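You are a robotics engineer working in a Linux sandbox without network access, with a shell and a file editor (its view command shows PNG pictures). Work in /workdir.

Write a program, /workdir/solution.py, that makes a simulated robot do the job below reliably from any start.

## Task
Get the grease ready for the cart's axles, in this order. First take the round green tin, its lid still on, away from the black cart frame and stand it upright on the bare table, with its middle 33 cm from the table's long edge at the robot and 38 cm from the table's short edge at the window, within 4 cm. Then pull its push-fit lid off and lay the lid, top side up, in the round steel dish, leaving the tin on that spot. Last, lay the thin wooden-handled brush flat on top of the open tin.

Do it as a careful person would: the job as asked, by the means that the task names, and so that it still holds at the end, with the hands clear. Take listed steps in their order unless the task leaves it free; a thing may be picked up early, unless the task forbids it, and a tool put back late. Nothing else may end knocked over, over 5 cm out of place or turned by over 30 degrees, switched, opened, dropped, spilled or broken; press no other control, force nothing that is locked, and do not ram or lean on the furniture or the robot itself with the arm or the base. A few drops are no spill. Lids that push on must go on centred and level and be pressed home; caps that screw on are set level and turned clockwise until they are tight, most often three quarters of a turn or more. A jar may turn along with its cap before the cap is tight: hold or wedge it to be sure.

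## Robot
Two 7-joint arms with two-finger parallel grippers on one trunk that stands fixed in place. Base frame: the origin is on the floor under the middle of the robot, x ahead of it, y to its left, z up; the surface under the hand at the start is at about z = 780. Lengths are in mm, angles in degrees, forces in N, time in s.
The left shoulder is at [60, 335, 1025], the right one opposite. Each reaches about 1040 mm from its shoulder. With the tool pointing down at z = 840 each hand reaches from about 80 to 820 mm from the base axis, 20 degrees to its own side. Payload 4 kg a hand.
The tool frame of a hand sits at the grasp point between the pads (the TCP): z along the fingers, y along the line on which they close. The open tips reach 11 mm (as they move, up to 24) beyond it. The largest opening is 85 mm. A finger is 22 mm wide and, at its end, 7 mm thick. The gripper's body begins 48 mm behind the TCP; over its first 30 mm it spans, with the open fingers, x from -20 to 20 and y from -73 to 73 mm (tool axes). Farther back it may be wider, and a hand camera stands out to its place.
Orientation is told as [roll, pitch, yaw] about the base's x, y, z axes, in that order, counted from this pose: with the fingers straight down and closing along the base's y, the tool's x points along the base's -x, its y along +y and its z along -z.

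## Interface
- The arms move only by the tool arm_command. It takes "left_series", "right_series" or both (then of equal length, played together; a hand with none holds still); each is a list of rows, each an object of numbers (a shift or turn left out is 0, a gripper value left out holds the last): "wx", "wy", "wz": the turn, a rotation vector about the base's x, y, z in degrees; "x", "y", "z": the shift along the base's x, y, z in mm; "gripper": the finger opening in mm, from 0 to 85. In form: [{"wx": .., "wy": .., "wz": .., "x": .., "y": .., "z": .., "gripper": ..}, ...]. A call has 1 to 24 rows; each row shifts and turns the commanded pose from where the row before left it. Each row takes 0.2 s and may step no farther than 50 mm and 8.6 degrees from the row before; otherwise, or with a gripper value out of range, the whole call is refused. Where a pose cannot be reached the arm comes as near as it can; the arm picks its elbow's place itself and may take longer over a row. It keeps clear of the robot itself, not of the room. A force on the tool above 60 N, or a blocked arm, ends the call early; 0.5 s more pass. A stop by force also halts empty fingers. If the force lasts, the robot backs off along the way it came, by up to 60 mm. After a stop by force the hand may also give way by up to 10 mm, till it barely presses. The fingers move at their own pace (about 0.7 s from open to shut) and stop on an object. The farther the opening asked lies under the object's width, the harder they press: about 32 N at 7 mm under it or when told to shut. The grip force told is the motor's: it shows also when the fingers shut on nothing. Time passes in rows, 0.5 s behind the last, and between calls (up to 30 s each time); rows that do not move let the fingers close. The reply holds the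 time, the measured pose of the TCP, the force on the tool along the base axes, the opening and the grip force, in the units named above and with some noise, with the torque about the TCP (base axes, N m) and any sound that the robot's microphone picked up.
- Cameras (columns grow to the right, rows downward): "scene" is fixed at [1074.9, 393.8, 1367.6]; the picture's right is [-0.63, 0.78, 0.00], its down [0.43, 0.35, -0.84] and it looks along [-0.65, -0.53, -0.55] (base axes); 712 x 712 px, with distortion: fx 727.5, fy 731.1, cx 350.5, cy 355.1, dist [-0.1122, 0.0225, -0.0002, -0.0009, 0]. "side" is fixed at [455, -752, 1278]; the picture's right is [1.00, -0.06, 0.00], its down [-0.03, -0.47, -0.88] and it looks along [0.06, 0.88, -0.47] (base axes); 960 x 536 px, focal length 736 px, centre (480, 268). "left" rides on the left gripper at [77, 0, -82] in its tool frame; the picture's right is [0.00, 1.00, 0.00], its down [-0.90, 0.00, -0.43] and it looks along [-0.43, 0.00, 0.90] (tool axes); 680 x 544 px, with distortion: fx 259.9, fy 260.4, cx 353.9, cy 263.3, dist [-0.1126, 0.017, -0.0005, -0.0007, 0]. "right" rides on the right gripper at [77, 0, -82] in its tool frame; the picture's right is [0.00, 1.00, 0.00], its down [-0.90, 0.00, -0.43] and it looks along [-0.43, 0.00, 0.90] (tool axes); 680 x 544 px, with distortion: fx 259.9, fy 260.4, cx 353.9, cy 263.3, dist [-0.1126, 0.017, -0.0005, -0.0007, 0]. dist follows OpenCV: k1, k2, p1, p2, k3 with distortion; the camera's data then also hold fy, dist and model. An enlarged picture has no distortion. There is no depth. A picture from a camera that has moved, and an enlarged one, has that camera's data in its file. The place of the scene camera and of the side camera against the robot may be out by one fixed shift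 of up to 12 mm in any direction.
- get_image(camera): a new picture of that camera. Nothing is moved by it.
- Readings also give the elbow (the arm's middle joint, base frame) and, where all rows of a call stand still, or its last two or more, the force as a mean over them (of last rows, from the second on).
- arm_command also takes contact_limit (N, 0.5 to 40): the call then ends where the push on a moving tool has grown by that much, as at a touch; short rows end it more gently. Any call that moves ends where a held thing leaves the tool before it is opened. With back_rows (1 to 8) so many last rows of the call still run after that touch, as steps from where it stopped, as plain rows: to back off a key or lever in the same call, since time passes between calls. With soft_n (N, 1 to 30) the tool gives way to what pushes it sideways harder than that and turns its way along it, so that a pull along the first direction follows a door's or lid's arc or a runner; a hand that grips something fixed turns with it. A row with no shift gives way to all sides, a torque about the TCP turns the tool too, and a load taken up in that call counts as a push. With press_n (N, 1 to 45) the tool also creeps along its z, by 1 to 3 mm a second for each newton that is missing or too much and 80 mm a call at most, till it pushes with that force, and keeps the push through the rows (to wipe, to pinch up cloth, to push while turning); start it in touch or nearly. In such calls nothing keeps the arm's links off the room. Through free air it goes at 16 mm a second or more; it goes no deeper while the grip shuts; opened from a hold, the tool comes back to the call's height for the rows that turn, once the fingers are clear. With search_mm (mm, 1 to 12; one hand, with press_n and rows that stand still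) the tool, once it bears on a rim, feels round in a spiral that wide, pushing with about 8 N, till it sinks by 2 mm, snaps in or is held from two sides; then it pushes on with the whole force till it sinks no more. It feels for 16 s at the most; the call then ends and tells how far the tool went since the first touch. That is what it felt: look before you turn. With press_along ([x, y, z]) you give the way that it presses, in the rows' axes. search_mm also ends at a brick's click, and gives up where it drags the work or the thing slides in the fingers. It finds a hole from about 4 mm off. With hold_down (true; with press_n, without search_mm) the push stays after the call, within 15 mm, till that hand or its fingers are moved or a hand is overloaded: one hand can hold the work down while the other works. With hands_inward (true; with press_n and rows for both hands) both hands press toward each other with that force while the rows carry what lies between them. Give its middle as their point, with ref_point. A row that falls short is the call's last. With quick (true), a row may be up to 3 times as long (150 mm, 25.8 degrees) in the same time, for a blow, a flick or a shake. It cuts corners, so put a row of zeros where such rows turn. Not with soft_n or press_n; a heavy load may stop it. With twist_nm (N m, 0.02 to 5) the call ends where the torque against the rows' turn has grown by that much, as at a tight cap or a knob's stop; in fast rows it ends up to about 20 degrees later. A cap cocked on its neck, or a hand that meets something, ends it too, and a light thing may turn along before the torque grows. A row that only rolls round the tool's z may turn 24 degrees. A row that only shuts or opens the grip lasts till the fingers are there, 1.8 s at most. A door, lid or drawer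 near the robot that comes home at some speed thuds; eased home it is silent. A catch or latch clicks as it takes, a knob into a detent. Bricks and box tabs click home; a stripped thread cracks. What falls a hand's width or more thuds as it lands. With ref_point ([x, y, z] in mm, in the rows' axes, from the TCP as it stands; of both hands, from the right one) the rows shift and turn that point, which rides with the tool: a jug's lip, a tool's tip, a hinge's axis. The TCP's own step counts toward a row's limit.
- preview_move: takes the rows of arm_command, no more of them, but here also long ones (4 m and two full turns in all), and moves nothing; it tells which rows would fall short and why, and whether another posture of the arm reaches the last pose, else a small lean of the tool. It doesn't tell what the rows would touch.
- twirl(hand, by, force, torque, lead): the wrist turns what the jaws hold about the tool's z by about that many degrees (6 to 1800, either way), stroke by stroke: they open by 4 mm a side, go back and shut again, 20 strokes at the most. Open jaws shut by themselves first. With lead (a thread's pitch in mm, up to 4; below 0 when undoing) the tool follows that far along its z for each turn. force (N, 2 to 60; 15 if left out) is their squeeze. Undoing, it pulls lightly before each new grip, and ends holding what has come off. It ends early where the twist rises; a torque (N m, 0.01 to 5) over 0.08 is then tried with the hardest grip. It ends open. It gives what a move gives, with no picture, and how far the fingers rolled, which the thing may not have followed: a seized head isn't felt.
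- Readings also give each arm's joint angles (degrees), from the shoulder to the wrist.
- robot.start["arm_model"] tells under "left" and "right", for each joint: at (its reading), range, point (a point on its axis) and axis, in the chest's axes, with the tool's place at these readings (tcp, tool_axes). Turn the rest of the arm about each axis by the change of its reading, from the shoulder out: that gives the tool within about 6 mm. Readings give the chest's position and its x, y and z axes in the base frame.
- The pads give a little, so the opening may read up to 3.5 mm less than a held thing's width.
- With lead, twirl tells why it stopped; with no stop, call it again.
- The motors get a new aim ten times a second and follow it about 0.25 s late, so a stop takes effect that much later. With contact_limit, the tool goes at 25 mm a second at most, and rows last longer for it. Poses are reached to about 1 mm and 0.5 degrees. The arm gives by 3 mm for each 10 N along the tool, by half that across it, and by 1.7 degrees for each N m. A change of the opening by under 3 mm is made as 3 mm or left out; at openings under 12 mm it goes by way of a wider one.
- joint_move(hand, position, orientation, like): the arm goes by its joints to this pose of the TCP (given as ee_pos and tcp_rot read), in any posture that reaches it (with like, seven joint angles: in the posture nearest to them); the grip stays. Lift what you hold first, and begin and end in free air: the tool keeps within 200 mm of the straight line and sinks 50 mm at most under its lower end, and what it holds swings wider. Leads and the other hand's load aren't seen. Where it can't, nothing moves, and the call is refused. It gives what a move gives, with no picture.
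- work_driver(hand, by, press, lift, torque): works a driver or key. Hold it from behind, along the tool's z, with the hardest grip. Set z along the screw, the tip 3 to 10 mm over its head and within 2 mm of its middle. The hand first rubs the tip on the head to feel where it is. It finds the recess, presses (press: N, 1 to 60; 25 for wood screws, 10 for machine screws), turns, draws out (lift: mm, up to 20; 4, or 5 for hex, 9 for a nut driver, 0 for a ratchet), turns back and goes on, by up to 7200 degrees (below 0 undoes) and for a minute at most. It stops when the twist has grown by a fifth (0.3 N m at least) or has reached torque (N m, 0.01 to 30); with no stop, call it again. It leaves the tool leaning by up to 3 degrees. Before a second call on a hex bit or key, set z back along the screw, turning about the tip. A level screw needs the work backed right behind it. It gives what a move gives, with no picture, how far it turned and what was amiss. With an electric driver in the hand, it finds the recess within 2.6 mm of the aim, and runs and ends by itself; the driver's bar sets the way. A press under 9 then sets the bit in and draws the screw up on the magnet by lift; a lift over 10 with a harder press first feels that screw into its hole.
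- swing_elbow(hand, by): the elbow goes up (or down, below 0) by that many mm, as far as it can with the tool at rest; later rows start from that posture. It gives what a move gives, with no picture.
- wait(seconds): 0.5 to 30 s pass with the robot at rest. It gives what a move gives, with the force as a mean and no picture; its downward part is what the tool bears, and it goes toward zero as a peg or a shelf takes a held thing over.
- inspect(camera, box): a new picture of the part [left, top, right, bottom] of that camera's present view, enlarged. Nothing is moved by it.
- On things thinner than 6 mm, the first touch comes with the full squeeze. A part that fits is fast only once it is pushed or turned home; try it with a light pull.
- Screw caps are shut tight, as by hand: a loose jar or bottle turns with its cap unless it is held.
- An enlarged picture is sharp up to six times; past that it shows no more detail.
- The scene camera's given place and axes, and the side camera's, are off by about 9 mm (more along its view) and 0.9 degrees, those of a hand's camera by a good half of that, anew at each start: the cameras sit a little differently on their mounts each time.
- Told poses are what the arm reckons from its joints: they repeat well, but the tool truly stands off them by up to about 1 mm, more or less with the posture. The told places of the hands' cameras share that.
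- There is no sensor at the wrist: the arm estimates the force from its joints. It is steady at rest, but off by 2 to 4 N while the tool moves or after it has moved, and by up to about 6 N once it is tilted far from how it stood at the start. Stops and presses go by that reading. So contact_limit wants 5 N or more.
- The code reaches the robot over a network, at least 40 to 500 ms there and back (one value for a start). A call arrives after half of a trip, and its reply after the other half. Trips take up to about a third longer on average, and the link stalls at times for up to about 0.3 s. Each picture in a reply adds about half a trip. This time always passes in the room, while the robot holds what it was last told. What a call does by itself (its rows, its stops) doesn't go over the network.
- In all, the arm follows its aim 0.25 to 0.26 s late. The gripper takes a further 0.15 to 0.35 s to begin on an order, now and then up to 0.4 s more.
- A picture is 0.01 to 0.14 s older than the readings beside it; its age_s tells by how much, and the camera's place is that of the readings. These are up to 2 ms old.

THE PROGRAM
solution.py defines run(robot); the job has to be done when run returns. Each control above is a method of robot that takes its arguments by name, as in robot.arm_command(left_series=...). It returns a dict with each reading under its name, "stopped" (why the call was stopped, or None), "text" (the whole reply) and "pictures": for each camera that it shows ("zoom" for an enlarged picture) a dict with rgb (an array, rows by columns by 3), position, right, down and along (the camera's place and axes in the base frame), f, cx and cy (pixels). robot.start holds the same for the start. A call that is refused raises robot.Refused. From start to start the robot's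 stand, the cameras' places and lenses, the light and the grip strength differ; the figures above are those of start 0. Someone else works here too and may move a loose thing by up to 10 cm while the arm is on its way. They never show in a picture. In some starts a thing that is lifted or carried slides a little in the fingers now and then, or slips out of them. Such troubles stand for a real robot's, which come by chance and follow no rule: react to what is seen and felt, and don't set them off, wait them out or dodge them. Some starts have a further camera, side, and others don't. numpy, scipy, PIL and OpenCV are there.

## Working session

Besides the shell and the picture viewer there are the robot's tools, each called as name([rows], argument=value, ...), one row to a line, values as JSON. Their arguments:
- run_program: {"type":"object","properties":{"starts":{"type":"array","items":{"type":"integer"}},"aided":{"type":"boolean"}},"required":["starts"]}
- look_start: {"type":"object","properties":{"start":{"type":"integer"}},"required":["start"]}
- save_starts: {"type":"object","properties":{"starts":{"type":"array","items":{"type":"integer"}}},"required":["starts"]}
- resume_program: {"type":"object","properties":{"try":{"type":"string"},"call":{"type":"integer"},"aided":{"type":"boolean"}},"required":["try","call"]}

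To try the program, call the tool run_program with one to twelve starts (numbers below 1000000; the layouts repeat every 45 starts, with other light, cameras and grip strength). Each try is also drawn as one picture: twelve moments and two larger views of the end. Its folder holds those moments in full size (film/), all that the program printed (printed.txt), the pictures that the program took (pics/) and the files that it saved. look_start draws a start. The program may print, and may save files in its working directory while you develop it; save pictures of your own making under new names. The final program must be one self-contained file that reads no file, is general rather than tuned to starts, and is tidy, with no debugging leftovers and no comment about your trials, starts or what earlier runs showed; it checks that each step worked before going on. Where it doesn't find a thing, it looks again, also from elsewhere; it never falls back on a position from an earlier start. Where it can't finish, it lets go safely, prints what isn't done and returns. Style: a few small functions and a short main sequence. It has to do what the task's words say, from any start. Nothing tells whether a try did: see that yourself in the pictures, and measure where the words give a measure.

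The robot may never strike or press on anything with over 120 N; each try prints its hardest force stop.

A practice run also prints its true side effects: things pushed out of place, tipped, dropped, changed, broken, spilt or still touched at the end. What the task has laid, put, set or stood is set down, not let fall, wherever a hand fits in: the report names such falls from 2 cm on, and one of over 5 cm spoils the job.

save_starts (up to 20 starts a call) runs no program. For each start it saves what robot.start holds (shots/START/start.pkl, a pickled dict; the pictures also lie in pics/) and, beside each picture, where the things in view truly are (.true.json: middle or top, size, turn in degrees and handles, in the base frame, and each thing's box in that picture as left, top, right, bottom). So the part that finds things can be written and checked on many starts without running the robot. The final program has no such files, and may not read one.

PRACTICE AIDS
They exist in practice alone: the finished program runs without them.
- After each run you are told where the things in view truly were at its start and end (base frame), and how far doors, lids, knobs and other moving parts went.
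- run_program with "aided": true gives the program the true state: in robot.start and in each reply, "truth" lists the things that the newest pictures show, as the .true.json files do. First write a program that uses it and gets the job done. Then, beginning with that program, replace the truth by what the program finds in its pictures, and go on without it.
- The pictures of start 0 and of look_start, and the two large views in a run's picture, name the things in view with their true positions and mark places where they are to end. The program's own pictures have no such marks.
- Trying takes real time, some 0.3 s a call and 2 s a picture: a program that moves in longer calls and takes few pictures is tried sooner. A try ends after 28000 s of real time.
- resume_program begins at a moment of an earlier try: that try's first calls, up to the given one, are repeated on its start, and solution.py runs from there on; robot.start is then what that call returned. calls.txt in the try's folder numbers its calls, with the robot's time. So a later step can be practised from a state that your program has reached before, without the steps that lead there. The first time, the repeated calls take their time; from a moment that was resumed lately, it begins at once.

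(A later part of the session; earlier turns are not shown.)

```bash
cd /workdir && cat dev/final.sh && sh dev/final.sh && wc -l solution.py && cat solution.py
```

```text
cd /workdir
python - <<'PY'
import re
s = open('dev/vis.py').read() + open('dev/act.py').read()
s = '\n'.join(l for l in s.split('\n') if 'DBG' not in l)
s = re.sub(r'\n{4,}', '\n\n\n', s).rstrip() + '\n'
open('solution.py', 'w').write(s)
import ast, collections
names = collections.Counter(re.findall(r'[A-Za-z_]\w*', s))
t = ast.parse(s)
defined = [n.name for n in ast.walk(t) if isinstance(n, (ast.FunctionDef, ast.ClassDef))] + re.findall(r'\b[A-Z][A-Z_]{2,}\b', s)
print('unused', sorted({n for n in defined if names[n] < 2}), 'long', [i + 1 for i, l in enumerate(s.split('\n')) if len(l) > 120], 'lines', s.count('\n'))
PY
unused ['BORDER_CONSTANT', 'BORDER_REPLICATE', 'INTER_LINEAR', 'MORPH_CLOSE', 'TCP', 'TM_CCOEFF_NORMED', 'run'] long [] lines 880
880 solution.py
"""Stands the grease tin on its spot, lays its lid in the dish and the brush on the open tin."""
from contextlib import suppress
from types import SimpleNamespace

import cv2
import numpy as np
from scipy.optimize import least_squares
from scipy.spatial.transform import Rotation

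TABLE_Z = 780.0
FROM_LONG_EDGE, FROM_SHORT_EDGE = 330.0, 380.0
TIN_WIDTH, LID_WIDTH, TIN_TOP_Z = 71.0, 76.0, TABLE_Z + 37
DISH_RADIUS, DISH_HEIGHT = 74.0, 42.0
LID_FACE_RADIUS, GREASE_RADIUS = 36.4, 33.0
BRUSH_HEIGHT = 7.0
UP = np.array([0.0, 0.0, 1.0])
SHOULDER, SHOULDER_TO_WRIST, WRIST_TO_TCP = np.array([60.0, 335.0, 1025.0]), 720.0, 310.0
# Where the gripper begins in its camera's view: tangents to the side, and tangents downward.
OPEN_OUTLINE = (0.26, 0.27, 0.64, 1.05, 1.9), (0.68, 0.1, 0.12, 0.44, 0.95)
HELD_OUTLINE = (0.2, 0.5, 1.05, 1.9), (-0.05, 0.1, 0.44, 0.95)
CLEAR_Z = TABLE_Z + 130
HOLD_AZIMUTH, BRUSH_AZIMUTH = 70.0, 290.0
CARRY_AZIMUTH = {"left": 350.0, "right": 70.0}
REST = {"left": np.array([600.0, 360, 1020, 430, -15]), "right": np.array([560.0, -330, 1000, 70, 25])}
REST_JOINTS = {"left": [7, 42, 40, 58, -36, 98, -44], "right": [-40, 31, -40, 86, -5, 62, 78]}
LOOKOUTS = {
    "left": np.array([(470.0, 370, 1080, 215, 10), (540, 440, 1060, 260, 10), (690, 50, 940, 300, 25),
                      (600, 280, 1020, 375, 15), (500, 0, 1000, 285, 25), (720, 300, 980, 330, 25),
                      (450, 480, 1040, 400, 0), (540, 470, 1040, 410, 0)]),
    "right": np.array([(480.0, -260, 1060, 140, 20), (640, -160, 1000, 30, 35), (560, -240, 1020, 95, 0),
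                       (470, -330, 1010, 60, 25), (560, 0, 1010, 70, 25), (660, -400, 1010, 20, 25)]),
}


def heading(azimuth):
    a = np.radians(azimuth)
    return np.stack([np.cos(a), np.sin(a), 0 * a], -1)


def at_height(point, z):
    return np.array([point[0], point[1], z], float)


def apart(a, b):
    return np.hypot(a[0] - b[0], a[1] - b[1])


# ---------------------------------------------------------------- pictures

class Camera:
    """What its pictures tell of a hand camera: its offset (turn, shift) on the mount, and how it shows grey."""

    def __init__(self):
        self.mount, self.grey = np.zeros(6), np.full(3, 20.0)

    def view(self, picture, holding=False):
        """Takes in a new picture; the grey gripper fills most of its lower edge."""
        self.grey += np.median(picture["rgb"][-25:, 170:-160], (0, 1))
        return View(self, picture, holding)


class View:
    """One picture of a hand camera."""

    def __init__(self, camera, picture, holding):
        self.camera, self.picture, self.holding = camera, picture, holding
        self.rgb = np.asarray(picture["rgb"], np.float32)

    def pose(self, mount=None):
        mount = self.camera.mount if mount is None else mount
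        axes = np.array([self.picture[k] for k in ("right", "down", "along")], float)
        turned = Rotation.from_rotvec(mount[:3], degrees=True).as_matrix() @ axes
        return self.picture["position"] + mount[3:] @ axes, turned

    def tangents(self, points):
        place, axes = self.pose()
        right, down, along = np.tensordot(axes, points - place, (1, -1)).astype(np.float32)
        return np.array([right, down]) / np.maximum(along, 1)

    def sample(self, points):
        """The colours at a grid of points in the room, and which of them the fingers leave free."""
        lens = self.picture
        x, y = self.tangents(points)
        k1, k2, p1, p2, k3 = map(float, lens["dist"])
        r2 = np.minimum(x * x + y * y, 4.0)
        gain = 1 + r2 * (k1 + r2 * (k2 + r2 * k3))
        u = lens["cx"] + lens["f"] * (x * gain + 2 * p1 * x * y + p2 * (r2 + 2 * x * x))
        v = lens["cy"] + lens.get("fy", lens["f"]) * (y * gain + 2 * p2 * x * y + p1 * (r2 + 2 * y * y))
        height, width = self.rgb.shape[:2]
        free = (r2 < 4) & (u > 2) & (u < width - 3) & (v > 2) & (v < height - 3)
        free &= y < np.interp(np.abs(x), *(HELD_OUTLINE if self.holding else OPEN_OUTLINE))
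        colours = cv2.remap(self.rgb, np.float32(u), np.float32(v), cv2.INTER_LINEAR, borderMode=cv2.BORDER_REPLICATE)
        return colours * np.float32(self.camera.grey.mean() / self.camera.grey) ** 0.8, free

    def field(self, z):
        """Middle and half width of the part of the level z that this view shows well."""
        place = self.pose()[0]
        return at_height(place, z), min(1.3 * (place[2] - z) + 40, 380)


def level_grid(centre, half, step, azimuth=0.0):
    """A level grid of points: row after row along the azimuth, column after column to its left."""
    along, across = (step * np.arange(-round(h / step), round(h / step) + 1) for h in np.broadcast_to(half, 2))
    return centre + along[:, None, None] * heading(azimuth) + across[None, :, None] * heading(azimuth + 90)


def blur(image, sigma):
    return cv2.GaussianBlur(np.float32(image), (0, 0), sigma)


def shrink(mask, size):
    return cv2.erode(np.uint8(mask), np.ones((size, size), np.uint8), borderValue=0) > 0


def peak(image):
    return np.unravel_index(image.argmax(), image.shape)


def ramp(values, low, high):
    return np.clip((values - low) / (high - low), 0, 1)


def lightness(colours):
    return np.log(colours[..., 0] + colours[..., 1] + colours[..., 2] + 30)


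def warmth(colours):
    return np.log((colours[..., 0] + 8) / (colours[..., 2] + 8))


def greenness(colours):
    return np.log((colours[..., 1] + 8) / (colours[..., 0] + 8))


def sallowness(colours):
    """How far a colour leans toward yellow-green: pale wood does, card and brown wood don't."""
    return warmth(colours) + 2 * greenness(colours)


def is_green(colours):
    """Green has to outweigh red and to match blue: black paint may have a blue sheen."""
    return ramp(greenness(colours), 0.08, 0.2) * ramp(greenness(colours) + warmth(colours), -0.16, -0.06)


def is_grey(colours):
    return ramp(warmth(colours), 0.6, 0.3)


def is_not_green(colours):
    return 1 - is_green(colours)


# ---------------------------------------------------------------- how a camera sits on its mount

def vertex(three):
    """Where the parabola through three neighbouring values peaks, counted from the middle one."""
    return 0.5 * (three[2] - three[0]) / max(2 * three[1] - three[0] - three[2], 1e-9)


def follow_marks(views, step=1.25, half=12, reach=16):
    """Follows marks on the table from view to view; gives their view tangents (NaN where unseen)."""
    grid = level_grid(np.array([650, 0, TABLE_Z + 4]), (400, 600), step)
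    maps = []
    for view in views:
        colours, free = view.sample(grid)
        grey = lightness(colours)
        free &= np.linalg.norm(grid - view.pose()[0], axis=2) < 520
        maps.append((blur(grey, 0.9) - blur(grey, 6), shrink(free, 2 * half + 1)))
    tracks, wide = [], half + reach
    inner = shrink(np.ones(grid.shape[:2]), 2 * wide + 1)
    for detail, free in maps:
        marks = cv2.goodFeaturesToTrack(detail, 200, 0.02, 14, mask=np.uint8(free & inner), blockSize=9)
        for c, r in [] if marks is None else marks[:, 0].astype(int):
            patch = detail[r - half:r + half + 1, c - half:c + half + 1]
            track = np.full((len(views), 2), np.nan)
            for k, (other, other_free) in enumerate(maps):
                window = other[r - wide:r + wide + 1, c - wide:c + wide + 1]
                fit = cv2.matchTemplate(window, patch, cv2.TM_CCOEFF_NORMED)
                i, j = peak(fit)
                if other_free[r, c] and fit[i, j] > 0.8 and 0 < i < 2 * reach and 0 < j < 2 * reach:
                    shift = [i - reach + vertex(fit[i - 1:i + 2, j]), j - reach + vertex(fit[i, j - 1:j + 2]), 0]
                    track[k] = views[k].tangents(grid[r, c] + step * np.array(shift))
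            if np.isfinite(track[:, 0]).sum() >= 3:
                tracks.append(track)
    return np.array(tracks)


def ray_misses(views, tracks, mount):
    """How far each mark's rays pass from their common point."""
    places, axes = map(np.array, zip(*(view.pose(mount) for view in views)))
    rays = np.einsum("tvi,vij->tvj", np.dstack([np.nan_to_num(tracks), np.ones(tracks.shape[:2])]), axes)
    rays /= np.linalg.norm(rays, axis=2, keepdims=True)
    across = (np.eye(3) - rays[..., :, None] * rays[..., None, :]) * np.isfinite(tracks[..., :1, None])
    points = np.linalg.solve(across.sum(1), np.einsum("tvij,vj->ti", across, places)[..., None])[..., 0]
    return np.einsum("tvij,tvj->tvi", across, points[:, None] - places)


def calibrate(views):
    """Corrects the views' shared mount so that they agree; tells whether they showed enough for it."""
    mount = views[0].camera.mount
    for scale in (1.0, 0.4):
        tracks = follow_marks(views)
        if len(tracks) < 40:
            return False
        mount[:] = least_squares(lambda m: np.r_[ray_misses(views, tracks, m).ravel(), m[:3], m[3:] / 10],
                                 mount, loss="cauchy", f_scale=scale).x
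    return True


# ---------------------------------------------------------------- finding things

def edge_grain(colours):
    """The edges in a grid of colours, as complex numbers: near 1 across the rows' way, near -1 along it."""
    shades = blur(np.dstack([warmth(colours), greenness(colours), 0.4 * lightness(colours)]), 0.8)
    slopes = np.gradient(shades, axis=0) + 1j * np.gradient(shades, axis=1)
    return (slopes ** 2).sum(2) / ((np.abs(slopes) ** 2).sum(2) + 0.02 ** 2)


def best_disc(view, grid, filling, radius):
    """The point of a grid that looks most like the middle of a round outline with a fitting colour in it."""
    step = apart(grid[0, 0], grid[0, 1])
    offsets = level_grid(np.zeros(3), radius + 3 * step, step)[..., :2] @ (1, 1j)
    ring = np.exp(-0.5 * ((np.abs(offsets) - radius) / (0.6 * step)) ** 2)
    spokes, inside = ring * np.exp(2j * np.angle(offsets)), np.abs(offsets) < radius - 4

    def total(image, kernel):
        return cv2.filter2D(np.float32(image), -1, np.float32(kernel), borderType=cv2.BORDER_CONSTANT)
    colours, free = view.sample(grid)
    grain = free * edge_grain(colours)
    outline = total(grain.real, spokes.real) + total(grain.imag, spokes.imag)
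    outline /= np.maximum(total(free, ring), 0.8 * ring.sum())
    filled = total(filling(colours) * free, inside) / np.maximum(total(free, inside), 0.7 * inside.sum())
    score = outline * ramp(filled, 0.4, 0.8)
    return score.max(), grid[peak(score)].copy()


def find_disc(view, filling, radius, heights, step=2.0):
    """The middle of a level disc of this radius at one of these heights, or None."""
    discs = (best_disc(view, level_grid(*view.field(z), step), filling, radius) for z in heights)
    score, middle = max(discs, key=lambda disc: disc[0])
    return middle if score > 0.62 else None


def shows_lid_at(view, top):
    """Whether a low view shows the lid at this place; glare may hide its colour and half of its outline."""
    score, middle = best_disc(view, level_grid(top, 60, 2.0), is_grey, LID_FACE_RADIUS)
    return score > 0.38 and apart(middle, top) < 8


def fit_circle(view, middle, radius, keep_height):
    """Fits a level circle of this radius to the outline that lies near the given one."""
    place = view.pose()[0]
    radii, play = radius + np.arange(-4, 4.1, 0.25), np.array([6, 6, 15])
    for _ in range(3):
        spokes = middle + radii[None, :, None] * heading(np.arange(0, 360, 4))[:, None]
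        colours, free = view.sample(spokes)
        edge = np.linalg.norm(np.gradient(blur(colours, 1.5), axis=1), axis=2).argmax(1)
        rays = (spokes[np.arange(len(edge)), edge] - place)[free.all(1)]

        def misfit(trial, z=middle[2]):
            outline = place + rays * (trial[2] - place[2]) / rays[:, 2:]
            return np.r_[np.linalg.norm(outline - trial, axis=1) - radius, 10 * keep_height * (trial[2] - z)]
        middle = least_squares(misfit, middle, bounds=(middle - play, middle + play), loss="soft_l1", f_scale=0.4).x
    return middle


def find_lid(view, heights=np.arange(TABLE_Z + 6, TABLE_Z + 110, 6)):
    """The middle of the lid's green top face, or None."""
    middle = find_disc(view, is_green, LID_FACE_RADIUS, heights)
    return None if middle is None else fit_circle(view, middle, LID_FACE_RADIUS, len(heights) == 1)


def find_dish(view):
    """The middle of the dish's rim, or None."""
    return find_disc(view, is_grey, DISH_RADIUS, TABLE_Z + DISH_HEIGHT + np.array([0, 4, 8]))


def find_open_tin(view):
    """The middle of the grease in the open tin, or None."""
    return find_disc(view, is_not_green, GREASE_RADIUS, [TIN_TOP_Z - 3], 1.0)


def find_green(view):
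    """The top of the tin however it lies, or None; with the azimuth in which it looks narrowest."""
    grid = level_grid(*view.field(TABLE_Z + 43), 1.0)
    colours, free = view.sample(grid)
    green = cv2.morphologyEx(np.uint8(blur(is_green(colours) * free, 2) > 0.5), cv2.MORPH_CLOSE, np.ones((35, 35)))
    count, blobs, sizes, _ = cv2.connectedComponentsWithStats(green)
    if count < 2 or sizes[1:, -1].max() < 1800:
        return None
    points = grid[blobs == 1 + sizes[1:, -1].argmax()]
    x, y = np.linalg.eigh(np.cov(points[:, :2].T))[1][:, 0]
    return np.r_[points.mean(0) + TIN_WIDTH / 2 * UP, np.degrees(np.arctan2(y, x))]


def lid_side(view, tin):
    """The azimuth of the lid of a tin that lies on its side: a steel bead runs round it near that end."""
    def bead(azimuth):
        grid = level_grid(tin[:3] + 8 * heading(azimuth), (7, 28), 1.0, azimuth)
        grid[..., 2] -= np.arange(-28, 29) ** 2 / 60
        green = greenness(view.sample(grid)[0]).mean(1)
        return (np.minimum(green[:-6], green[6:]) - green[3:-3]).max()
    return max(tin[3] + np.r_[-16:17:4, 164:197:4], key=bead)


def brush_scores(colours, free, step):
    """How much each point looks like the middle of a brush that lies along the rows, bristles last."""
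    def box(image, length, width):
        return cv2.blur(np.float32(image), (int(width / step) | 1, int(length / step) | 1))

    def at(image, along, across=0):
        return np.roll(image, (-round(along / step), -round(across / step)), (0, 1))

    def sides(image, along, across):
        return np.array([at(image, along, across), at(image, along, -across)])
< truncated lines 332-541 >
        hand.travel(shifted(hover(guess), aside))
        found = find(hand.look())
        if found is not None and np.abs(hover(found) - hover(guess)).max() < 6:
            return found
        guess, misses = found, misses + (found is None)
    raise Mishap(f"the {name} was not found")


def survey(hand, *finders):
    """Calibrates the hand's camera from one lookout after another, until all finders succeed with the views."""
    views = [hand.camera.view(hand.robot.start["pictures"][hand.side])]
    for lookout in LOOKOUTS[hand.side]:
        hand.travel(lookout)
        views.insert(0, hand.look())
        if len(views) > 4:
            calibrated, found = calibrate(views), [find(views) for find in finders]
            if calibrated and all(place is not None for place in found):
                break
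    hand.rest()
    return found


def in_any(find):
    """Makes a finder for one view into a finder for several."""
    return lambda views: next((place for place in map(find, views) if place is not None), None)


def find_spot(views):
    """Where the tin is to stand, measured from the table's two edges, or None."""
    long_edge = find_edge(views, np.array([400, 330, TABLE_Z]), 180)
    short_edge = find_edge(views, np.array([520, 500, TABLE_Z]), 90)
    if long_edge is None or short_edge is None:
        return None
    normals, offsets = zip(long_edge, short_edge)
    return at_height(np.linalg.solve(normals, np.subtract(offsets, (FROM_LONG_EDGE, FROM_SHORT_EDGE))), TIN_TOP_Z)


# ---------------------------------------------------------------- the tin

def tin_grasp(top, azimuth):
    return np.r_[top[:3] - 5 * UP, azimuth, 35]


def see_tin(hand, find, guess, azimuth):
    return home_in(hand, "tin", find, lambda top: shifted(tin_grasp(top, azimuth), 45 * UP), guess)


def take_tin(hand, find, top):
    """Grips the tin from above; if a finger meets something, it looks again and comes from another side."""
    azimuth = CARRY_AZIMUTH[hand.side]
    for other in azimuth + np.array([-35, 35, -70, 0]):
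        hand.travel(shifted(tin_grasp(top, azimuth), 45 * UP))
        if not hand.feel(tin_grasp(top, azimuth), step=5):
            return hand.take("tin", TIN_WIDTH - 5, LID_WIDTH + 3)
        azimuth, top = other, see_tin(hand, find, top, other)
    raise Mishap("the fingers found no room round the tin")


def stand_tin(hand, find, spot, guess):
    """Carries the tin to the spot, unless it is seen to stand there."""
    azimuth = CARRY_AZIMUTH[hand.side]
    top = see_tin(hand, find, guess, azimuth)
    if np.linalg.norm(top - spot) < 20:
        return
    take_tin(hand, find, top)
    lifted, above = shifted(hand.pose, 42 * UP), tin_grasp(spot + 20 * UP, azimuth)
    hand.move(lifted, raised_to(0.35 * lifted + 0.65 * above, lifted[2]), above, step=25)
    if not hand.feel(shifted(above, -32 * UP), step=2):
        raise Mishap("the tin did not meet the table")
    hand.release()
    if np.linalg.norm(see_tin(hand, find, spot, azimuth) - spot) > 20:
        raise Mishap("the tin does not stand on its spot")


def is_tin_body(width):
    return TIN_WIDTH - 5 < width < TIN_WIDTH + 0.5


def lay_on_side(right, place):
    """Turns the tin, which the hand holds upside down, and lays it on its side."""
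    above = np.r_[at_height(place, TABLE_Z + 62), 170, -45]
    nearer = at_height(place - 100 * heading(40), CLEAR_Z)
    right.move(raised_to(right.pose, CLEAR_Z), np.r_[nearer, right.pose[3:]], np.r_[nearer, above[3:]], above)
    if not right.feel(shifted(above, -35 * UP), step=2):
        raise Mishap("the tin did not meet the table")
    right.release()
    right.move(shifted(right.pose, -60 * finger_axis(above)), step=15)


def tip_upright(right, tin, place):
    """Takes the lying tin by its faces, and leans it over on the table until it comes to stand on its base."""
    lid = lid_side(right.look(), tin)
    grasp = np.r_[tin[:3] - 8 * UP, (lid + 110) % 180 - 20, 0]
    right.travel(shifted(grasp, 45 * UP))
    right.grip(62)
    right.feel(grasp, step=5)
    right.rise(4)
    right.take("tin", 30, 45)
    above = np.r_[at_height(place, TABLE_Z + 90), 45 + (grasp[3] - lid + 180) % 360 - 180, 0]
    right.move(raised_to(grasp, CLEAR_Z + 25), raised_to(above, CLEAR_Z), above, step=25)
    right.send([{"wx": 5.6, "wy": -5.6}] * 6)
    right.send([{"z": -2.0}] * 24, contact_limit=7)
    right.grip(85)
    right.send([{"x": -5.0, "y": -5.0, "z": 7.0}] * 8)
    right.take_pose_from_reading()
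    right.let_go()
    right.rest()


def set_upright(right, spot, guess):
    """Turns the tin lid up, however it lies, and tells where it then stands. Its lid is wider than its base."""
    azimuth, place = CARRY_AZIMUTH["right"], spot - 160 * heading(40)
    tin = see_tin(right, find_green, guess, azimuth)
    top = find_lid(right.look())
    if top is not None:
        take_tin(right, find_lid, top + 9 * UP)
        if not is_tin_body(right.read("width")):
            right.release()
            return top
        lay_on_side(right, place)
        tin = see_tin(right, find_green, place + 50 * UP, azimuth)
    tip_upright(right, tin, place)
    return place + 10 * UP


def fetch_tin(right, known):
    """Brings the closed tin to the spot; after a mishap it may lie anywhere near the hand, any side up."""
    try:
        guess = set_upright(right, known.spot, known.tin) if known.tin_may_lie else known.tin
        stand_tin(right, find_lid, known.spot, guess)
    except Mishap:
        known.tin, known.tin_may_lie = at_height(right.pose, CLEAR_Z - 40), True
        raise


def hold_tin(right, top):
    """Grips the tin's body from the side, below the lid."""
    ahead = heading(HOLD_AZIMUTH)
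    for short in (0, 3, 6):
        hold = np.r_[at_height(top, TABLE_Z + 17.5) - (16 + short) * ahead, HOLD_AZIMUTH, 65]
        right.move(shifted(hold, 45 * UP - 45 * ahead))
        if right.feel(shifted(hold, 4 * UP - 45 * ahead), step=5) or not shows_lid_at(right.look(), top):
            raise Mishap("the tin is no longer where it stood")
        right.move(shifted(hold, -30 * ahead), hold, step=10)
        if is_tin_body(right.grip(55)):
            return
        right.grip(85)
        right.move(shifted(hold, -45 * ahead), step=10)
    raise Mishap("the tin's body was not caught")


# ---------------------------------------------------------------- the lid

def lid_grasp(top, azimuth=HOLD_AZIMUTH + 360, lean=-15):
    return np.r_[top + 5.5 * UP - 0.3 * lean * heading(azimuth), azimuth, lean]


def lid_hover(top, *way):
    grasp = lid_grasp(raised_to(top, TIN_TOP_Z), *way)
    return shifted(grasp, 50 * UP - (55 + 0.8 * grasp[4]) * heading(grasp[3]))


def pull_apart(left, right):
    """Pulls the lid up in short steps while the other hand keeps the tin down on the table."""
    start = np.array([left.read("ee_pos")[2], right.read("ee_pos")[2]])
    pushed, down = 0.0, 2.0
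    for _ in range(20):
        left.reply = right.reply = left.robot.arm_command(left_series=[{"z": 2.0}], right_series=[{"z": -down}])
        pushed += down
        lid_up, tin_up = np.array([left.read("ee_pos")[2], right.read("ee_pos")[2]]) - start
        if left.reply["stopped"] or lid_up - tin_up > 8:
            break
        down = float(np.clip(tin_up + 2.5, 0, 6)) if lid_up - tin_up < 4 else 0.0
    if left.reply["stopped"]:
        right.take_pose_from_reading()
    else:
        right.send([{"z": pushed / 2}] * 2)
    left.take_pose_from_reading()


def pull_lid(left, right, known):
    """One hand holds the tin on its spot, the other pulls the lid off."""
    right.travel(shifted(tin_grasp(known.spot, HOLD_AZIMUTH), 55 * UP))
    top = find_lid(right.look(), [TIN_TOP_Z])
    if top is None or apart(top, known.spot) > 25:
        right.rest()
        stand_tin(left, find_lid, known.spot, known.spot)
        raise Mishap("the tin had left its spot")
    ahead, grasp = heading(HOLD_AZIMUTH), lid_grasp(top)
    hold_tin(right, top)
    left.travel(shifted(grasp, 40 * ahead - 110 * finger_axis(grasp)))
    left.move(shifted(grasp, -30 * finger_axis(grasp)))
    left.feel(grasp, step=5)
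    left.take("lid", LID_WIDTH - 5, LID_WIDTH + 3)
    known.tin, known.lid_is_loose = top, True
    pull_apart(left, right)
    left.move(shifted(left.pose, 12 * UP), shifted(left.pose, 25 * UP + 80 * ahead), step=20)
    known.lid_is_loose = is_tin_body(right.grip(55))
    right.grip(85)
    right.move(shifted(right.pose, 3 * UP - 55 * ahead), step=15)
    right.rest()


def pick_up_lid(left, top, known):
    """Picks up the loose lid, with the fingers to either side of the line to the tin or dish next to it."""
    x, y, _ = top - min((p for p in (known.tin, known.dish) if p is not None), key=lambda p: apart(p, top))
    grasp = lid_grasp(top, (np.degrees(np.arctan2(y, x)) - 250) % 180 + 250, 15)
    left.travel(raised_to(shifted(grasp, 30 * UP), TIN_TOP_Z + 35))
    left.feel(shifted(grasp, -8 * UP), step=2.5)
    left.rise(5.5)
    left.take("lid", LID_WIDTH - 5, LID_WIDTH + 3)
    left.rise(25)
    if apart(top, known.tin) < 8:
        left.move(shifted(lid_hover(top, *grasp[3:]), -20 * UP - 30 * heading(grasp[3])))
        known.lid_is_loose = find_open_tin(left.look()) is not None


def lid_in_dish(view):
    lid, rim = find_lid(view), find_dish(view)
    return lid is not None and rim is not None and apart(lid, rim) < 30 and lid[2] < rim[2]


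def lay_lid(left, known):
    """Lowers the lid and lets go once it rests inside the rim; one that hangs aslant touches sooner."""
    way = left.picked_at[3:]
    for tried in range(3):
        rim = home_in(left, "dish", find_dish, lambda rim: lid_hover(rim, *way), known.dish)
        confirmed, known.dish = tried > 0 and apart(rim, known.dish) < 10, rim
        level = lid_grasp(rim, *way)
        left.move(shifted(level, 50 * UP), shifted(level, 22 * UP), step=15)
        if left.feel(shifted(level, -27 * UP), step=2.1) and (confirmed or left.pose[2] < level[2] - 3):
            left.release()
            left.rise(level[2] + 70 - left.pose[2])
            if lid_in_dish(left.look()):
                return
            break
    raise Mishap("the lid is not in the dish")


def move_lid(left, right, known):
    """Brings the lid into the dish: off the tin, or from wherever it has come to lie."""
    if known.lid_is_loose:
        top = home_in(left, "lid", find_lid, lid_hover, known.tin)
        if lid_in_dish(left.look()):
            return
        pick_up_lid(left, top, known)
    else:
        pull_lid(left, right, known)
    if not (known.lid_is_loose and left.holds()):
        raise Mishap("the hand does not hold the lid alone")
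    lay_lid(left, known)


# ---------------------------------------------------------------- the brush

def brush_pose(underside, azimuth, lean=45, short=9):
    """The pose that has the finger tips level with this point, and the TCP so far short of it."""
    return np.r_[underside[:3] + 24.3 * UP - short * heading(azimuth), azimuth, lean]


def brush_approach(hand, brush):
    """The azimuth in which to take the brush: as nearly along it as the arm's reach allows."""
    for azimuth in (brush[3] - 210) % 180 + 210 + np.array([0, 10, -10, 20, -20, 30, -30, 45, -45]):
        if hand.reaches(brush_pose(brush, azimuth)):
            return azimuth
    raise Mishap("the brush is out of reach")


def take_brush(left, guess, tin):
    """Takes the brush by its middle, or beside the tin steeply by its far end; tells how it is held."""
    def over(brush):
        pose = brush_pose(brush[:3] - BRUSH_HEIGHT * UP, brush_approach(left, brush))
        return shifted(pose, -90 * finger_axis(pose))
    brush = home_in(left, "brush", find_brush, over, guess)
    azimuth, opening, lean, short = brush_approach(left, brush), 46, 45, 9
    if 40 < apart(brush, tin) < 115:
        opening, lean, short = 30, 15, np.copysign(45, (tin - brush[:3]) @ heading(azimuth))
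    grasp = brush_pose(brush[:3] - BRUSH_HEIGHT * UP, azimuth, lean, short)
    left.grip(opening)
    left.move(shifted(grasp, 45 * UP))
    left.feel(shifted(grasp, -10 * UP), step=2.3)
    left.rise(1)
    left.take("brush", 8, 18)
    left.rise(55)
    return lean, short


def brush_on_tin(left, spot):
    """Looks whether the brush lies on the tin, and the tin stands on its spot."""
    pose = brush_pose(spot, BRUSH_AZIMUTH)
    for aside in (0, 40, -40):
        left.travel(shifted(pose, aside * heading(BRUSH_AZIMUTH + 90) - 100 * finger_axis(pose)))
        brush = find_brush(left.look(), TIN_TOP_Z + BRUSH_HEIGHT - 1)
        if brush is not None:
            return apart(brush, spot) < 40
    return False


def lay_brush(left, spot, guess):
    def before(tin):
        return brush_pose(at_height(tin, TIN_TOP_Z + 25), BRUSH_AZIMUTH, lean, 104)
    stand_tin(left, find_open_tin, spot, spot)
    lean, short = take_brush(left, guess, spot)
    left.move(before(spot), step=25)
    tin = home_in(left, "open tin", find_open_tin, before, spot)
    if apart(tin, spot) > 28:
        raise Mishap("the tin has left its spot")
    laid = brush_pose(at_height(tin, TIN_TOP_Z), BRUSH_AZIMUTH, lean, short)
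    left.move(shifted(laid, 25 * UP), shifted(laid, 10 * UP), step=15)
    if not left.feel(shifted(laid, -12 * UP), step=1):
        raise Mishap("the brush did not meet the tin")
    left.release()
    left.rise(40)
    left.grip(85)
    if not brush_on_tin(left, spot):
        raise Mishap("the brush does not lie on the tin")


# ---------------------------------------------------------------- the job

def persist(hands, step, *arguments):
    """Runs a step, and after a mishap lets go and begins it afresh."""
    for tries_left in range(6, -1, -1):
        try:
            return step(*arguments)
        except Mishap as why:
            if not tries_left:
                raise
            print("Trying again:", why)
            for hand in hands:
                hand.let_go()
                hand.rest()


def run(robot):
    left, right = Hand(robot, "left"), Hand(robot, "right")
    to_do = ["stand the tin on its spot", "lay the lid in the dish", "lay the brush on the tin"]
    try:
        spot, brush = survey(left, find_spot, in_any(find_brush))
        if spot is None:
            raise Mishap("the table's edges were not found")
        tin, dish = survey(right, in_any(find_lid), in_any(find_dish))
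        known = SimpleNamespace(spot=spot, tin=tin, dish=dish, tin_may_lie=False, lid_is_loose=False)
        persist([right], fetch_tin, right, known)
        to_do.pop(0)
        persist([left, right], move_lid, left, right, known)
        to_do.pop(0)
        persist([left], lay_brush, left, spot, brush)
        left.rest()
    except (Mishap, robot.Refused) as why:
        print(f"Not done: {'; '.join(to_do)} ({why})")
        for hand in (left, right):
            with suppress(Mishap, robot.Refused):
                hand.let_go()
                hand.rest()
```

```bash
cd /workdir && ls; cat dev/short.sh; sh dev/short.sh 032_start31001 'dish|tin lid' | head -120
```

```text
__pycache__
dev
m_left.png
m_right.png
m_scene.png
mont.py
pics
runs
shots
solution.py
start0
summ.py
t1.png
t2.png
sed -E 's/ J \[[^]]*\]//; s/ F \[[^]]*\]//; s/\.0([],])/\1/g; s/stopped in row ([0-9]+) \([a-z]+ hand\): the force on the tool changed.*/TOUCH\1/; s/ +/ /g; s/get_image //' runs/$1/log.txt | sed -E "s/($2) \[[^]]*\] y[-0-9]+ t[0-9]+ ?//g" | awk '/DROP/ || /^[0-9]+ (left|right)/ || /find_/ || /feel/ || /heard/ || /stopped/' | cut -c1-130
2 left tin [523, -239, 844] y90 t0 brush [770, -69, 792] y90 t0 
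4 left tin [523, -239, 844] y90 t0 brush [770, -69, 792] y90 t0 
6 left tin [523, -239, 844] y90 t0 brush [770, -69, 792] y90 t0 
8 left tin [523, -239, 844] y90 t0 brush [770, -69, 792] y90 t0 
 find_spot [660. 188. 817.] ['1.00', '0.91'] 0.6s
 find_brush None ['0.02'] 1.6s
 find_brush [771.1 -50. 791. 92. ] ['0.46'] 1.5s
11 right tin [523, -239, 844] y90 t0 brush [770, -69, 792] y90 t0 
13 right tin [523, -239, 844] y90 t0 brush [770, -69, 792] y90 t0 
15 right tin [523, -239, 844] y90 t0 brush [770, -69, 792] y90 t0 
17 right tin [523, -239, 844] y90 t0 brush [770, -69, 792] y90 t0 
 find_lid [ 522.8 -238.7 859.9] ['0.97'] 0.9s
 find_dish [437.4 -81.4 830. ] ['0.87'] 0.2s
20 right tin [523, -239, 844] y90 t0 brush [770, -69, 792] y90 t0 
 find_lid [ 522.7 -239.5 861.3] ['0.96'] 0.6s
22 t44 R 10 feel [ 522.3 -239. 855.8] [ 0.1 34.8 -109.9] w 85.1 0.1
25 t54 R 16 feel [660.5 188.5 810.1] [ 0.2 35. -109.9] w 74.5 32.8 TOUCH15
28 right tin [661, 188, 798] y90 t0 brush [770, -69, 792] y90 t0 
 find_lid [660.5 188.5 815.8] ['0.99'] 0.4s
30 right tin [661, 188, 798] y90 t0 brush [770, -69, 792] y90 t0 
 find_lid [660.7 188.8 816.8] ['0.99'] 0.0s
32 t63 R 9 feel [639.6 131.2 801.4] [ -0.4 65. -110.4] w 85.1 0.1
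33 right tin [661, 188, 798] y90 t0 brush [770, -69, 792] y90 t0 
38 t72 L 6 feel [662.2 193.8 822.4] [ -0.1 -15.1 -110.1] w 85.1 0.1
44 t78 L 1 [662.6 194. 832.3] [ 0. -15.1 -110.1] w 73.9 32.6 heard: pop
44 t78 R 1 [655.1 174.7 796.9] [ 0.2 65.8 -109.5] w 69.5 32.8 heard: pop
52 left tin [661, 189, 798] y89 t0 brush [770, -69, 792] y90 t0 
 find_dish None ['0.62'] 0.1s
54 left tin [661, 189, 798] y89 t0 brush [770, -69, 792] y90 t0 
 find_dish [439.6 -80.4 830. ] ['0.90'] 0.1s
56 left tin [661, 189, 798] y89 t0 brush [770, -69, 792] y90 t0 
 find_dish [437. -84.4 826. ] ['0.78'] 0.1s
58 t105 L 24 feel [438.1 -80.7 819.7] [ -0.1 -15.1 -110.1] w 73.9 32.4 TOUCH20
61 left tin [661, 189, 798] y89 t0 brush [770, -69, 792] y90 t0 
 find_lid [437.4 -83.7 810.5] ['0.98'] 0.4s
 find_dish [437.6 -84. 826. ] ['0.89'] 0.1s
0 DROP -50 0
64 left tin [661, 189, 798] y89 t0 brush [770, -69, 792] y90 t0 
 find_brush [769.4 -70.6 791. 90. ] ['0.78'] 0.9s
66 left tin [661, 189, 798] y89 t0 brush [770, -69, 792] y90 t0 
 find_brush [769.4 -69.5 791. 90.5] ['0.74'] 0.9s
69 t126 L 24 feel [768.7 -60.4 811. ] [ 0.1 45.3 100.7] w 46.0 0.3 TOUCH22
82 left tin [661, 189, 798] y89 t0 brush [698, 140, 810] y112 t161 
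 find_open_tin [661.1 188.6 814. ] ['0.83'] 0.1s
84 left tin [661, 189, 798] y89 t0 brush [698, 140, 810] y112 t161 
 find_brush None ['0.08'] 1.0s
86 left tin [661, 189, 798] y89 t0 brush [698, 140, 810] y112 t161 
 find_brush None ['0.22'] 1.7s
88 left tin [661, 189, 798] y89 t0 brush [698, 140, 810] y112 t161 
 find_brush None ['0.22'] 1.8s
90 left tin [661, 189, 798] y89 t0 brush [698, 140, 810] y112 t161 
 find_brush None ['0.14'] 1.8s
92 left tin [661, 189, 798] y89 t0 brush [698, 140, 810] y112 t161 
 find_brush [697.2 126.1 791. 120.5] ['0.71'] 1.8s
94 left tin [661, 189, 798] y89 t0 brush [698, 140, 810] y112 t161 
 find_brush None ['0.30'] 1.4s
96 left tin [661, 189, 798] y89 t0 brush [698, 140, 810] y112 t161 
 find_brush [704.7 125.5 791. 113.5] ['0.72'] 1.8s
98 left tin [661, 189, 798] y89 t0 brush [698, 140, 810] y112 t161 
 find_brush [703.5 125.9 791. 113. ] ['0.70'] 1.3s
101 t197 L 24 feel [721.5 84.7 805.5] [ 0. 14.8 113.1] w 30.0 0.2 TOUCH24
107 left tin [661, 189, 798] y89 t0 brush [604, 342, 871] y110 t161 
 find_open_tin [659.7 190.8 814. ] ['0.97'] 0.1s
109 t212 L 22 feel [676.1 148.4 832.6] [ -0.2 15.3 109.7] w 14.1 32.7
112 t219 L 17 feel [721. 85.3 806.5] [ 0.5 14.6 113.1] w 14.1 32.7 TOUCH15
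118 left tin [661, 189, 798] y89 t0 brush [698, 141, 811] y113 t161 
 find_open_tin [661.8 188.4 814. ] ['0.82'] 0.1s
120 left tin [661, 189, 798] y89 t0 brush [698, 141, 811] y113 t161 
 find_brush None ['0.07'] 0.9s
122 left tin [661, 189, 798] y89 t0 brush [698, 141, 811] y113 t161 
 find_brush None ['0.13'] 1.8s
124 left tin [661, 189, 798] y89 t0 brush [698, 141, 811] y113 t161 
 find_brush None ['0.25'] 1.7s
126 left tin [661, 189, 798] y89 t0 brush [698, 141, 811] y113 t161 
 find_brush None ['0.20'] 1.8s
128 left tin [661, 189, 798] y89 t0 brush [698, 141, 811] y113 t161 
 find_brush [697. 127. 791. 121.] ['0.70'] 1.8s
130 left tin [661, 189, 798] y89 t0 brush [698, 141, 811] y113 t161 
 find_brush None ['0.30'] 1.2s
132 left tin [661, 189, 798] y89 t0 brush [698, 141, 811] y113 t161 
 find_brush [704.8 126.3 791. 114.5] ['0.68'] 1.6s
134 left tin [661, 189, 798] y89 t0 brush [698, 141, 811] y113 t161 
 find_brush [703.5 126.6 791. 112. ] ['0.67'] 1.3s
137 t279 L 24 feel [720.3 86. 805.6] [ -0.3 15. 112.2] w 30.0 0.6 TOUCH24
143 left tin [661, 189, 798] y89 t0 brush [603, 344, 866] y110 t165 
 find_open_tin [661.4 189. 814. ] ['0.96'] 0.1s
145 t295 L 22 feel [677. 146.4 835.5] [ -0.1 14.8 110.3] w 14.1 32.9 TOUCH22
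150 left tin [661, 189, 798] y89 t0 brush [655, 207, 819] y110 t180 
 find_brush [653.9 206.7 823. 110. ] ['0.77'] 1.1s
0 DROP 70 5
152 left tin [661, 189, 798] y89 t0 brush [655, 207, 819] y110 t180 
 find_brush [654. 204.6 791. 108. ] ['0.49'] 0.9s
154 left tin [661, 189, 798] y89 t0 brush [655, 207, 819] y110 t180 
 find_brush [654.7 200.5 791. 108. ] ['0.51'] 1.0s
157 t314 L 24 feel [652.7 209.1 838.3] [ 0. 45.2 108. ] w 46.4 0.0 TOUCH10
170 left tin [661, 189, 798] y89 t0 brush [623, 260, 806] y110 t17 
 find_open_tin [661.1 188.3 814. ] ['0.86'] 0.1s
172 left tin [661, 189, 798] y89 t0 brush [623, 260, 806] y110 t17 
 find_brush None ['0.07'] 0.9s
174 left tin [661, 189, 798] y89 t0 brush [623, 260, 806] y110 t17 
 find_brush None ['0.16'] 1.8s
176 left tin [661, 189, 798] y89 t0 brush [623, 260, 806] y110 t17 
 find_brush None ['0.05'] 1.6s
178 left tin [661, 189, 798] y89 t0 brush [623, 260, 806] y110 t17 
 find_brush None ['0.12'] 1.7s
180 left tin [661, 189, 798] y89 t0 brush [623, 260, 806] y110 t17 
 find_brush None ['0.17'] 1.7s
182 left tin [661, 189, 798] y89 t0 brush [623, 260, 806] y110 t17 
 find_brush [620.9 259.2 791. 108.5] ['0.64'] 1.7s
184 left tin [661, 189, 798] y89 t0 brush [623, 260, 806] y110 t17 
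 find_brush [623.7 258.3 791. 113. ] ['0.54'] 1.3s
187 t377 L 24 feel [606.4 299.8 805.7] [ 0.2 15.1 112.6] w 30.4 0.1 TOUCH24
193 left tin [661, 189, 798] y89 t0 brush [640, 245, 865] y111 t16 
 find_open_tin [660.7 190.5 814. ] ['0.62'] 0.1s
195 t390 L 23 feel [645.1 233.2 837.4] [ 0. 14.7 110.1] w 15.2 33.0 TOUCH20
200 left tin [661, 189, 798] y89 t0 brush [664, 189, 819] y108 t0 
 find_brush [662.7 189.3 823. 108.5] ['0.82'] 1.0s
0 DROP -30 28
202 left tin [661, 189, 798] y89 t0 brush [664, 189, 819] y108 t0 
 find_brush [667.5 183.6 791. 111. ] ['0.52'] 0.9s
```

```bash
cd /workdir && sed -n 325,545p solution.py
```

```text
    ferrule = (at(ends, 40) + at(ends, 60)) / 4 - sides(box(grain, 16, 2), 50, 8).mean(0) / 2
    cooler = ramp(at(warm, 32) - at(warm, 50), 0, 0.12) * ramp(at(warm, 70) - at(warm, 50), -0.25, -0.05)
    score = handle * np.maximum(ferrule, 0) * cooler
    score[:round(85 / step)] = score[-round(80 / step):] = 0
    return score


def find_brush(view, z=TABLE_Z + 11):
    """The brush's middle with the azimuth of its bristles, as four numbers, or None."""
    middle, half = view.field(z)
    azimuths = np.arange(0, 360, 5)
    for step in (2.0, 1.0):
        found = []
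        for azimuth in azimuths:
            grid = level_grid(middle, half, step, azimuth)
            score = brush_scores(*view.sample(grid), step)
            found.append((score.max(), azimuth, grid[peak(score)].copy()))
        best, azimuth, middle = max(found, key=lambda f: f[0])
        half, azimuths = (130, 25), azimuth + np.arange(-5, 5.1, 0.5)
    return np.r_[middle, azimuth] if best > 0.38 else None


def find_edge(views, middle, outward):
    """The outermost straight edge of wood that two views agree on, as (normal, offset), or None."""
    azimuths, lines = outward + np.arange(-10, 10.1, 1.0), []
    for azimuth in azimuths:
        grid = level_grid(middle, (350, 150), 2.0, azimuth)
        steps = []
        for view in views:
            colours, free = view.sample(grid)
            shade, seen = cv2.blur(warmth(colours) + 0.3 * lightness(colours), (7, 3)), shrink(free, 9)[2:-2]
            steps.append((np.tanh((shade[:-4] - shade[4:]) / 0.13) * seen).mean(1) / np.maximum(seen.mean(1), 0.6))
        lines.append(np.sort(steps, 0)[-2])
    lines = np.array(lines)
    clear = np.flatnonzero(lines.max(0) > 0.8)
    if len(clear) == 0:
        return None
    lines[:, :max(clear[-1] - 6, 0)] = 0
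    turn, row = peak(lines)
    normal = heading(azimuths[turn])[:2]
    return normal, normal @ middle[:2] + 2.0 * (row - lines.shape[1] // 2)


# ---------------------------------------------------------------- the hands

class Mishap(Exception):
    """A step did not work out; the text says what was seen or felt."""


def tool_turn(pose):
    """A pose is x, y, z, the azimuth of the camera's side, and the fingers' lean toward that side."""
    return Rotation.from_euler("ZYX", [pose[3], -pose[4], 180], degrees=True)


def finger_axis(pose):
    return tool_turn(pose).apply(UP)


def shifted(pose, shift):
    return np.r_[pose[:3] + shift, pose[3:]]


def raised_to(pose, z):
    return shifted(pose, max(z - pose[2], 0) * UP)


class Hand:
    """One arm with its gripper and camera. It keeps account of the pose that it was last told."""

    def __init__(self, robot, side):
        self.robot, self.side, self.reply = robot, side, robot.start
        self.camera, self.picked_at = Camera(), None
        self.pose = np.array([0, 0, 0, 180, 0], float)
        self.take_pose_from_reading()

    def read(self, name):
        return np.array(self.reply[f"{self.side}_{name}"], float)

    def take_pose_from_reading(self):
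        self.turn = Rotation.from_euler("xyz", self.read("tcp_rot"), degrees=True) * tool_turn([0, 0, 0, 180, 0])
        azimuth, pitch, _ = self.turn.as_euler("ZYX", degrees=True)
        azimuth += 360 * round((self.pose[3] - azimuth) / 360)
        self.pose = np.r_[self.read("ee_pos"), azimuth, -pitch]

    def send(self, rows, **options):
        """Plays the rows; gives the reason if they were cut short."""
        for first in range(0, len(rows), 24):
            self.reply = self.robot.arm_command(**{f"{self.side}_series": rows[first:first + 24]}, **options)
            if self.reply["stopped"]:
                self.take_pose_from_reading()
                break
        return self.reply["stopped"]

    def rows_to(self, pose, step):
        start, way = self.pose, pose - self.pose
        count = int(max(np.linalg.norm(way[:3]) / step, np.linalg.norm(way[3:]) / 7)) + 1
        rows = []
        for k in range(1, count + 1):
            self.pose = start + way * k / count
            turn = (tool_turn(self.pose) * self.turn.inv()).as_rotvec(degrees=True)
            turn *= min(1, 8 / max(np.linalg.norm(turn), 1e-9))
            self.turn = Rotation.from_rotvec(turn, degrees=True) * self.turn
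            rows.append(dict(zip(("x", "y", "z", "wx", "wy", "wz"), map(float, np.r_[way[:3] / count, turn]))))
        return rows

    def move(self, *poses, step=35.0):
        """Goes through the poses in free air, and settles at the last."""
        stopped = self.send([row for pose in poses for row in self.rows_to(pose, step)] + [{}])
        if stopped:
            raise Mishap(f"the {self.side} arm {stopped}")
        off = self.read("ee_pos") - self.pose[:3]
        self.pose[:3] += off / 2
        if np.linalg.norm(off) > 3:
            self.take_pose_from_reading()

    def feel(self, pose, step):
        """Creeps toward the pose; tells whether a touch ended the move."""
        return bool(self.send(self.rows_to(pose, step), contact_limit=7))

    def travel(self, pose):
        """Goes to a pose, over the top of everything on the table unless it is near by."""
        if apart(pose, self.pose) < 30 and np.abs(pose[3:] - self.pose[3:]).max() < 15:
            self.move(pose)
        else:
            clear = CLEAR_Z - 30 * self.holds()
            self.move(raised_to(self.pose, clear), raised_to(pose, clear), pose)

    def rise(self, height):
        self.move(shifted(self.pose, height * UP), step=20)

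    def rest(self):
        """Goes out of the way, and into a posture that leaves all joints room to turn."""
        self.travel(REST[self.side])
        if np.abs(self.read("joint angles") - REST_JOINTS[self.side]).max() > 60:
            with suppress(self.robot.Refused):
                self.reply = self.robot.joint_move(hand=self.side, position=self.read("ee_pos").tolist(),
                                                   orientation=self.read("tcp_rot").tolist(),
                                                   like=REST_JOINTS[self.side])
            self.take_pose_from_reading()

    def reaches(self, pose):
        shoulder = SHOULDER * (1, 1 if self.side == "left" else -1, 1)
        return np.linalg.norm(pose[:3] - WRIST_TO_TCP * finger_axis(pose) - shoulder) < SHOULDER_TO_WRIST

    def grip(self, opening):
        """Sets the fingers, and gives the opening that they came to."""
        self.send([{"gripper": float(opening)}, {}, {}])
        return float(self.read("width"))

    def take(self, name, least, most):
        """Shuts the fingers on a thing, which has to have a width in this range."""
        width = self.grip(max(least - 12, 0))
        if not least < width < most:
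            raise Mishap(f"the {name} was not caught: the fingers stopped at {width:.0f} mm")
        self.picked_at = self.pose

    def release(self):
        self.picked_at = None
        self.grip(min(self.read("width") + 20, 85))

    def holds(self):
        return self.picked_at is not None and self.read("gripper_force") > 5 and self.read("width") > 3

    def look(self):
        return self.camera.view(self.robot.get_image(camera=self.side)["pictures"][self.side], self.holds())

    def let_go(self):
        """Puts what the hand holds back where it was taken, and draws the open hand clear."""
        with suppress(Mishap):
            self.move(self.pose)
            if self.holds() and np.linalg.norm(self.pose - self.picked_at) > 10:
                self.travel(shifted(self.picked_at, 25 * UP))
                self.feel(shifted(self.picked_at, -10 * UP), step=2)
        self.release()
        withdrawn = shifted(self.pose, -45 * finger_axis(self.pose))
        self.send(self.rows_to(withdrawn, 12) + self.rows_to(raised_to(withdrawn, CLEAR_Z), 15))
        self.grip(85)


# ---------------------------------------------------------------- looking round

def lookouts(hand, guess):
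    """Poses to look from: first high above the place of a guess, then one after another, nearest first."""
    near = hand.pose if guess is None else guess
    if guess is not None:
        yield np.r_[at_height(guess, TABLE_Z + 180) - 50 * heading(hand.pose[3]), hand.pose[3:]]
    yield from sorted(LOOKOUTS[hand.side], key=lambda pose: apart(pose, near))


def home_in(hand, name, find, hover, guess):
    """Hovers at a thing until a fresh picture shows it where the hand expects it."""
    elsewhere, misses = lookouts(hand, guess), 0
    for _ in range(20):
        if guess is None:
            pose = next(elsewhere, None)
            if pose is None:
                break
            hand.travel(pose)
            guess = find(hand.look())
            continue
        aside = min(misses, 1) * (30 * UP + 35 * heading(hand.pose[3] + 90 * (-1) ** misses))
        hand.travel(shifted(hover(guess), aside))
        found = find(hand.look())
        if found is not None and np.abs(hover(found) - hover(guess)).max() < 6:
            return found
        guess, misses = found, misses + (found is None)
    raise Mishap(f"the {name} was not found")


def survey(hand, *finders):
    """Calibrates the hand's camera from one lookout after another, until all finders succeed with the views."""
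    views = [hand.camera.view(hand.robot.start["pictures"][hand.side])]
    for lookout in LOOKOUTS[hand.side]:
        hand.travel(lookout)
        views.insert(0, hand.look())
        if len(views) > 4:
            calibrated, found = calibrate(views), [find(views) for find in finders]
            if calibrated and all(place is not None for place in found):
                break
    hand.rest()
    return found
```

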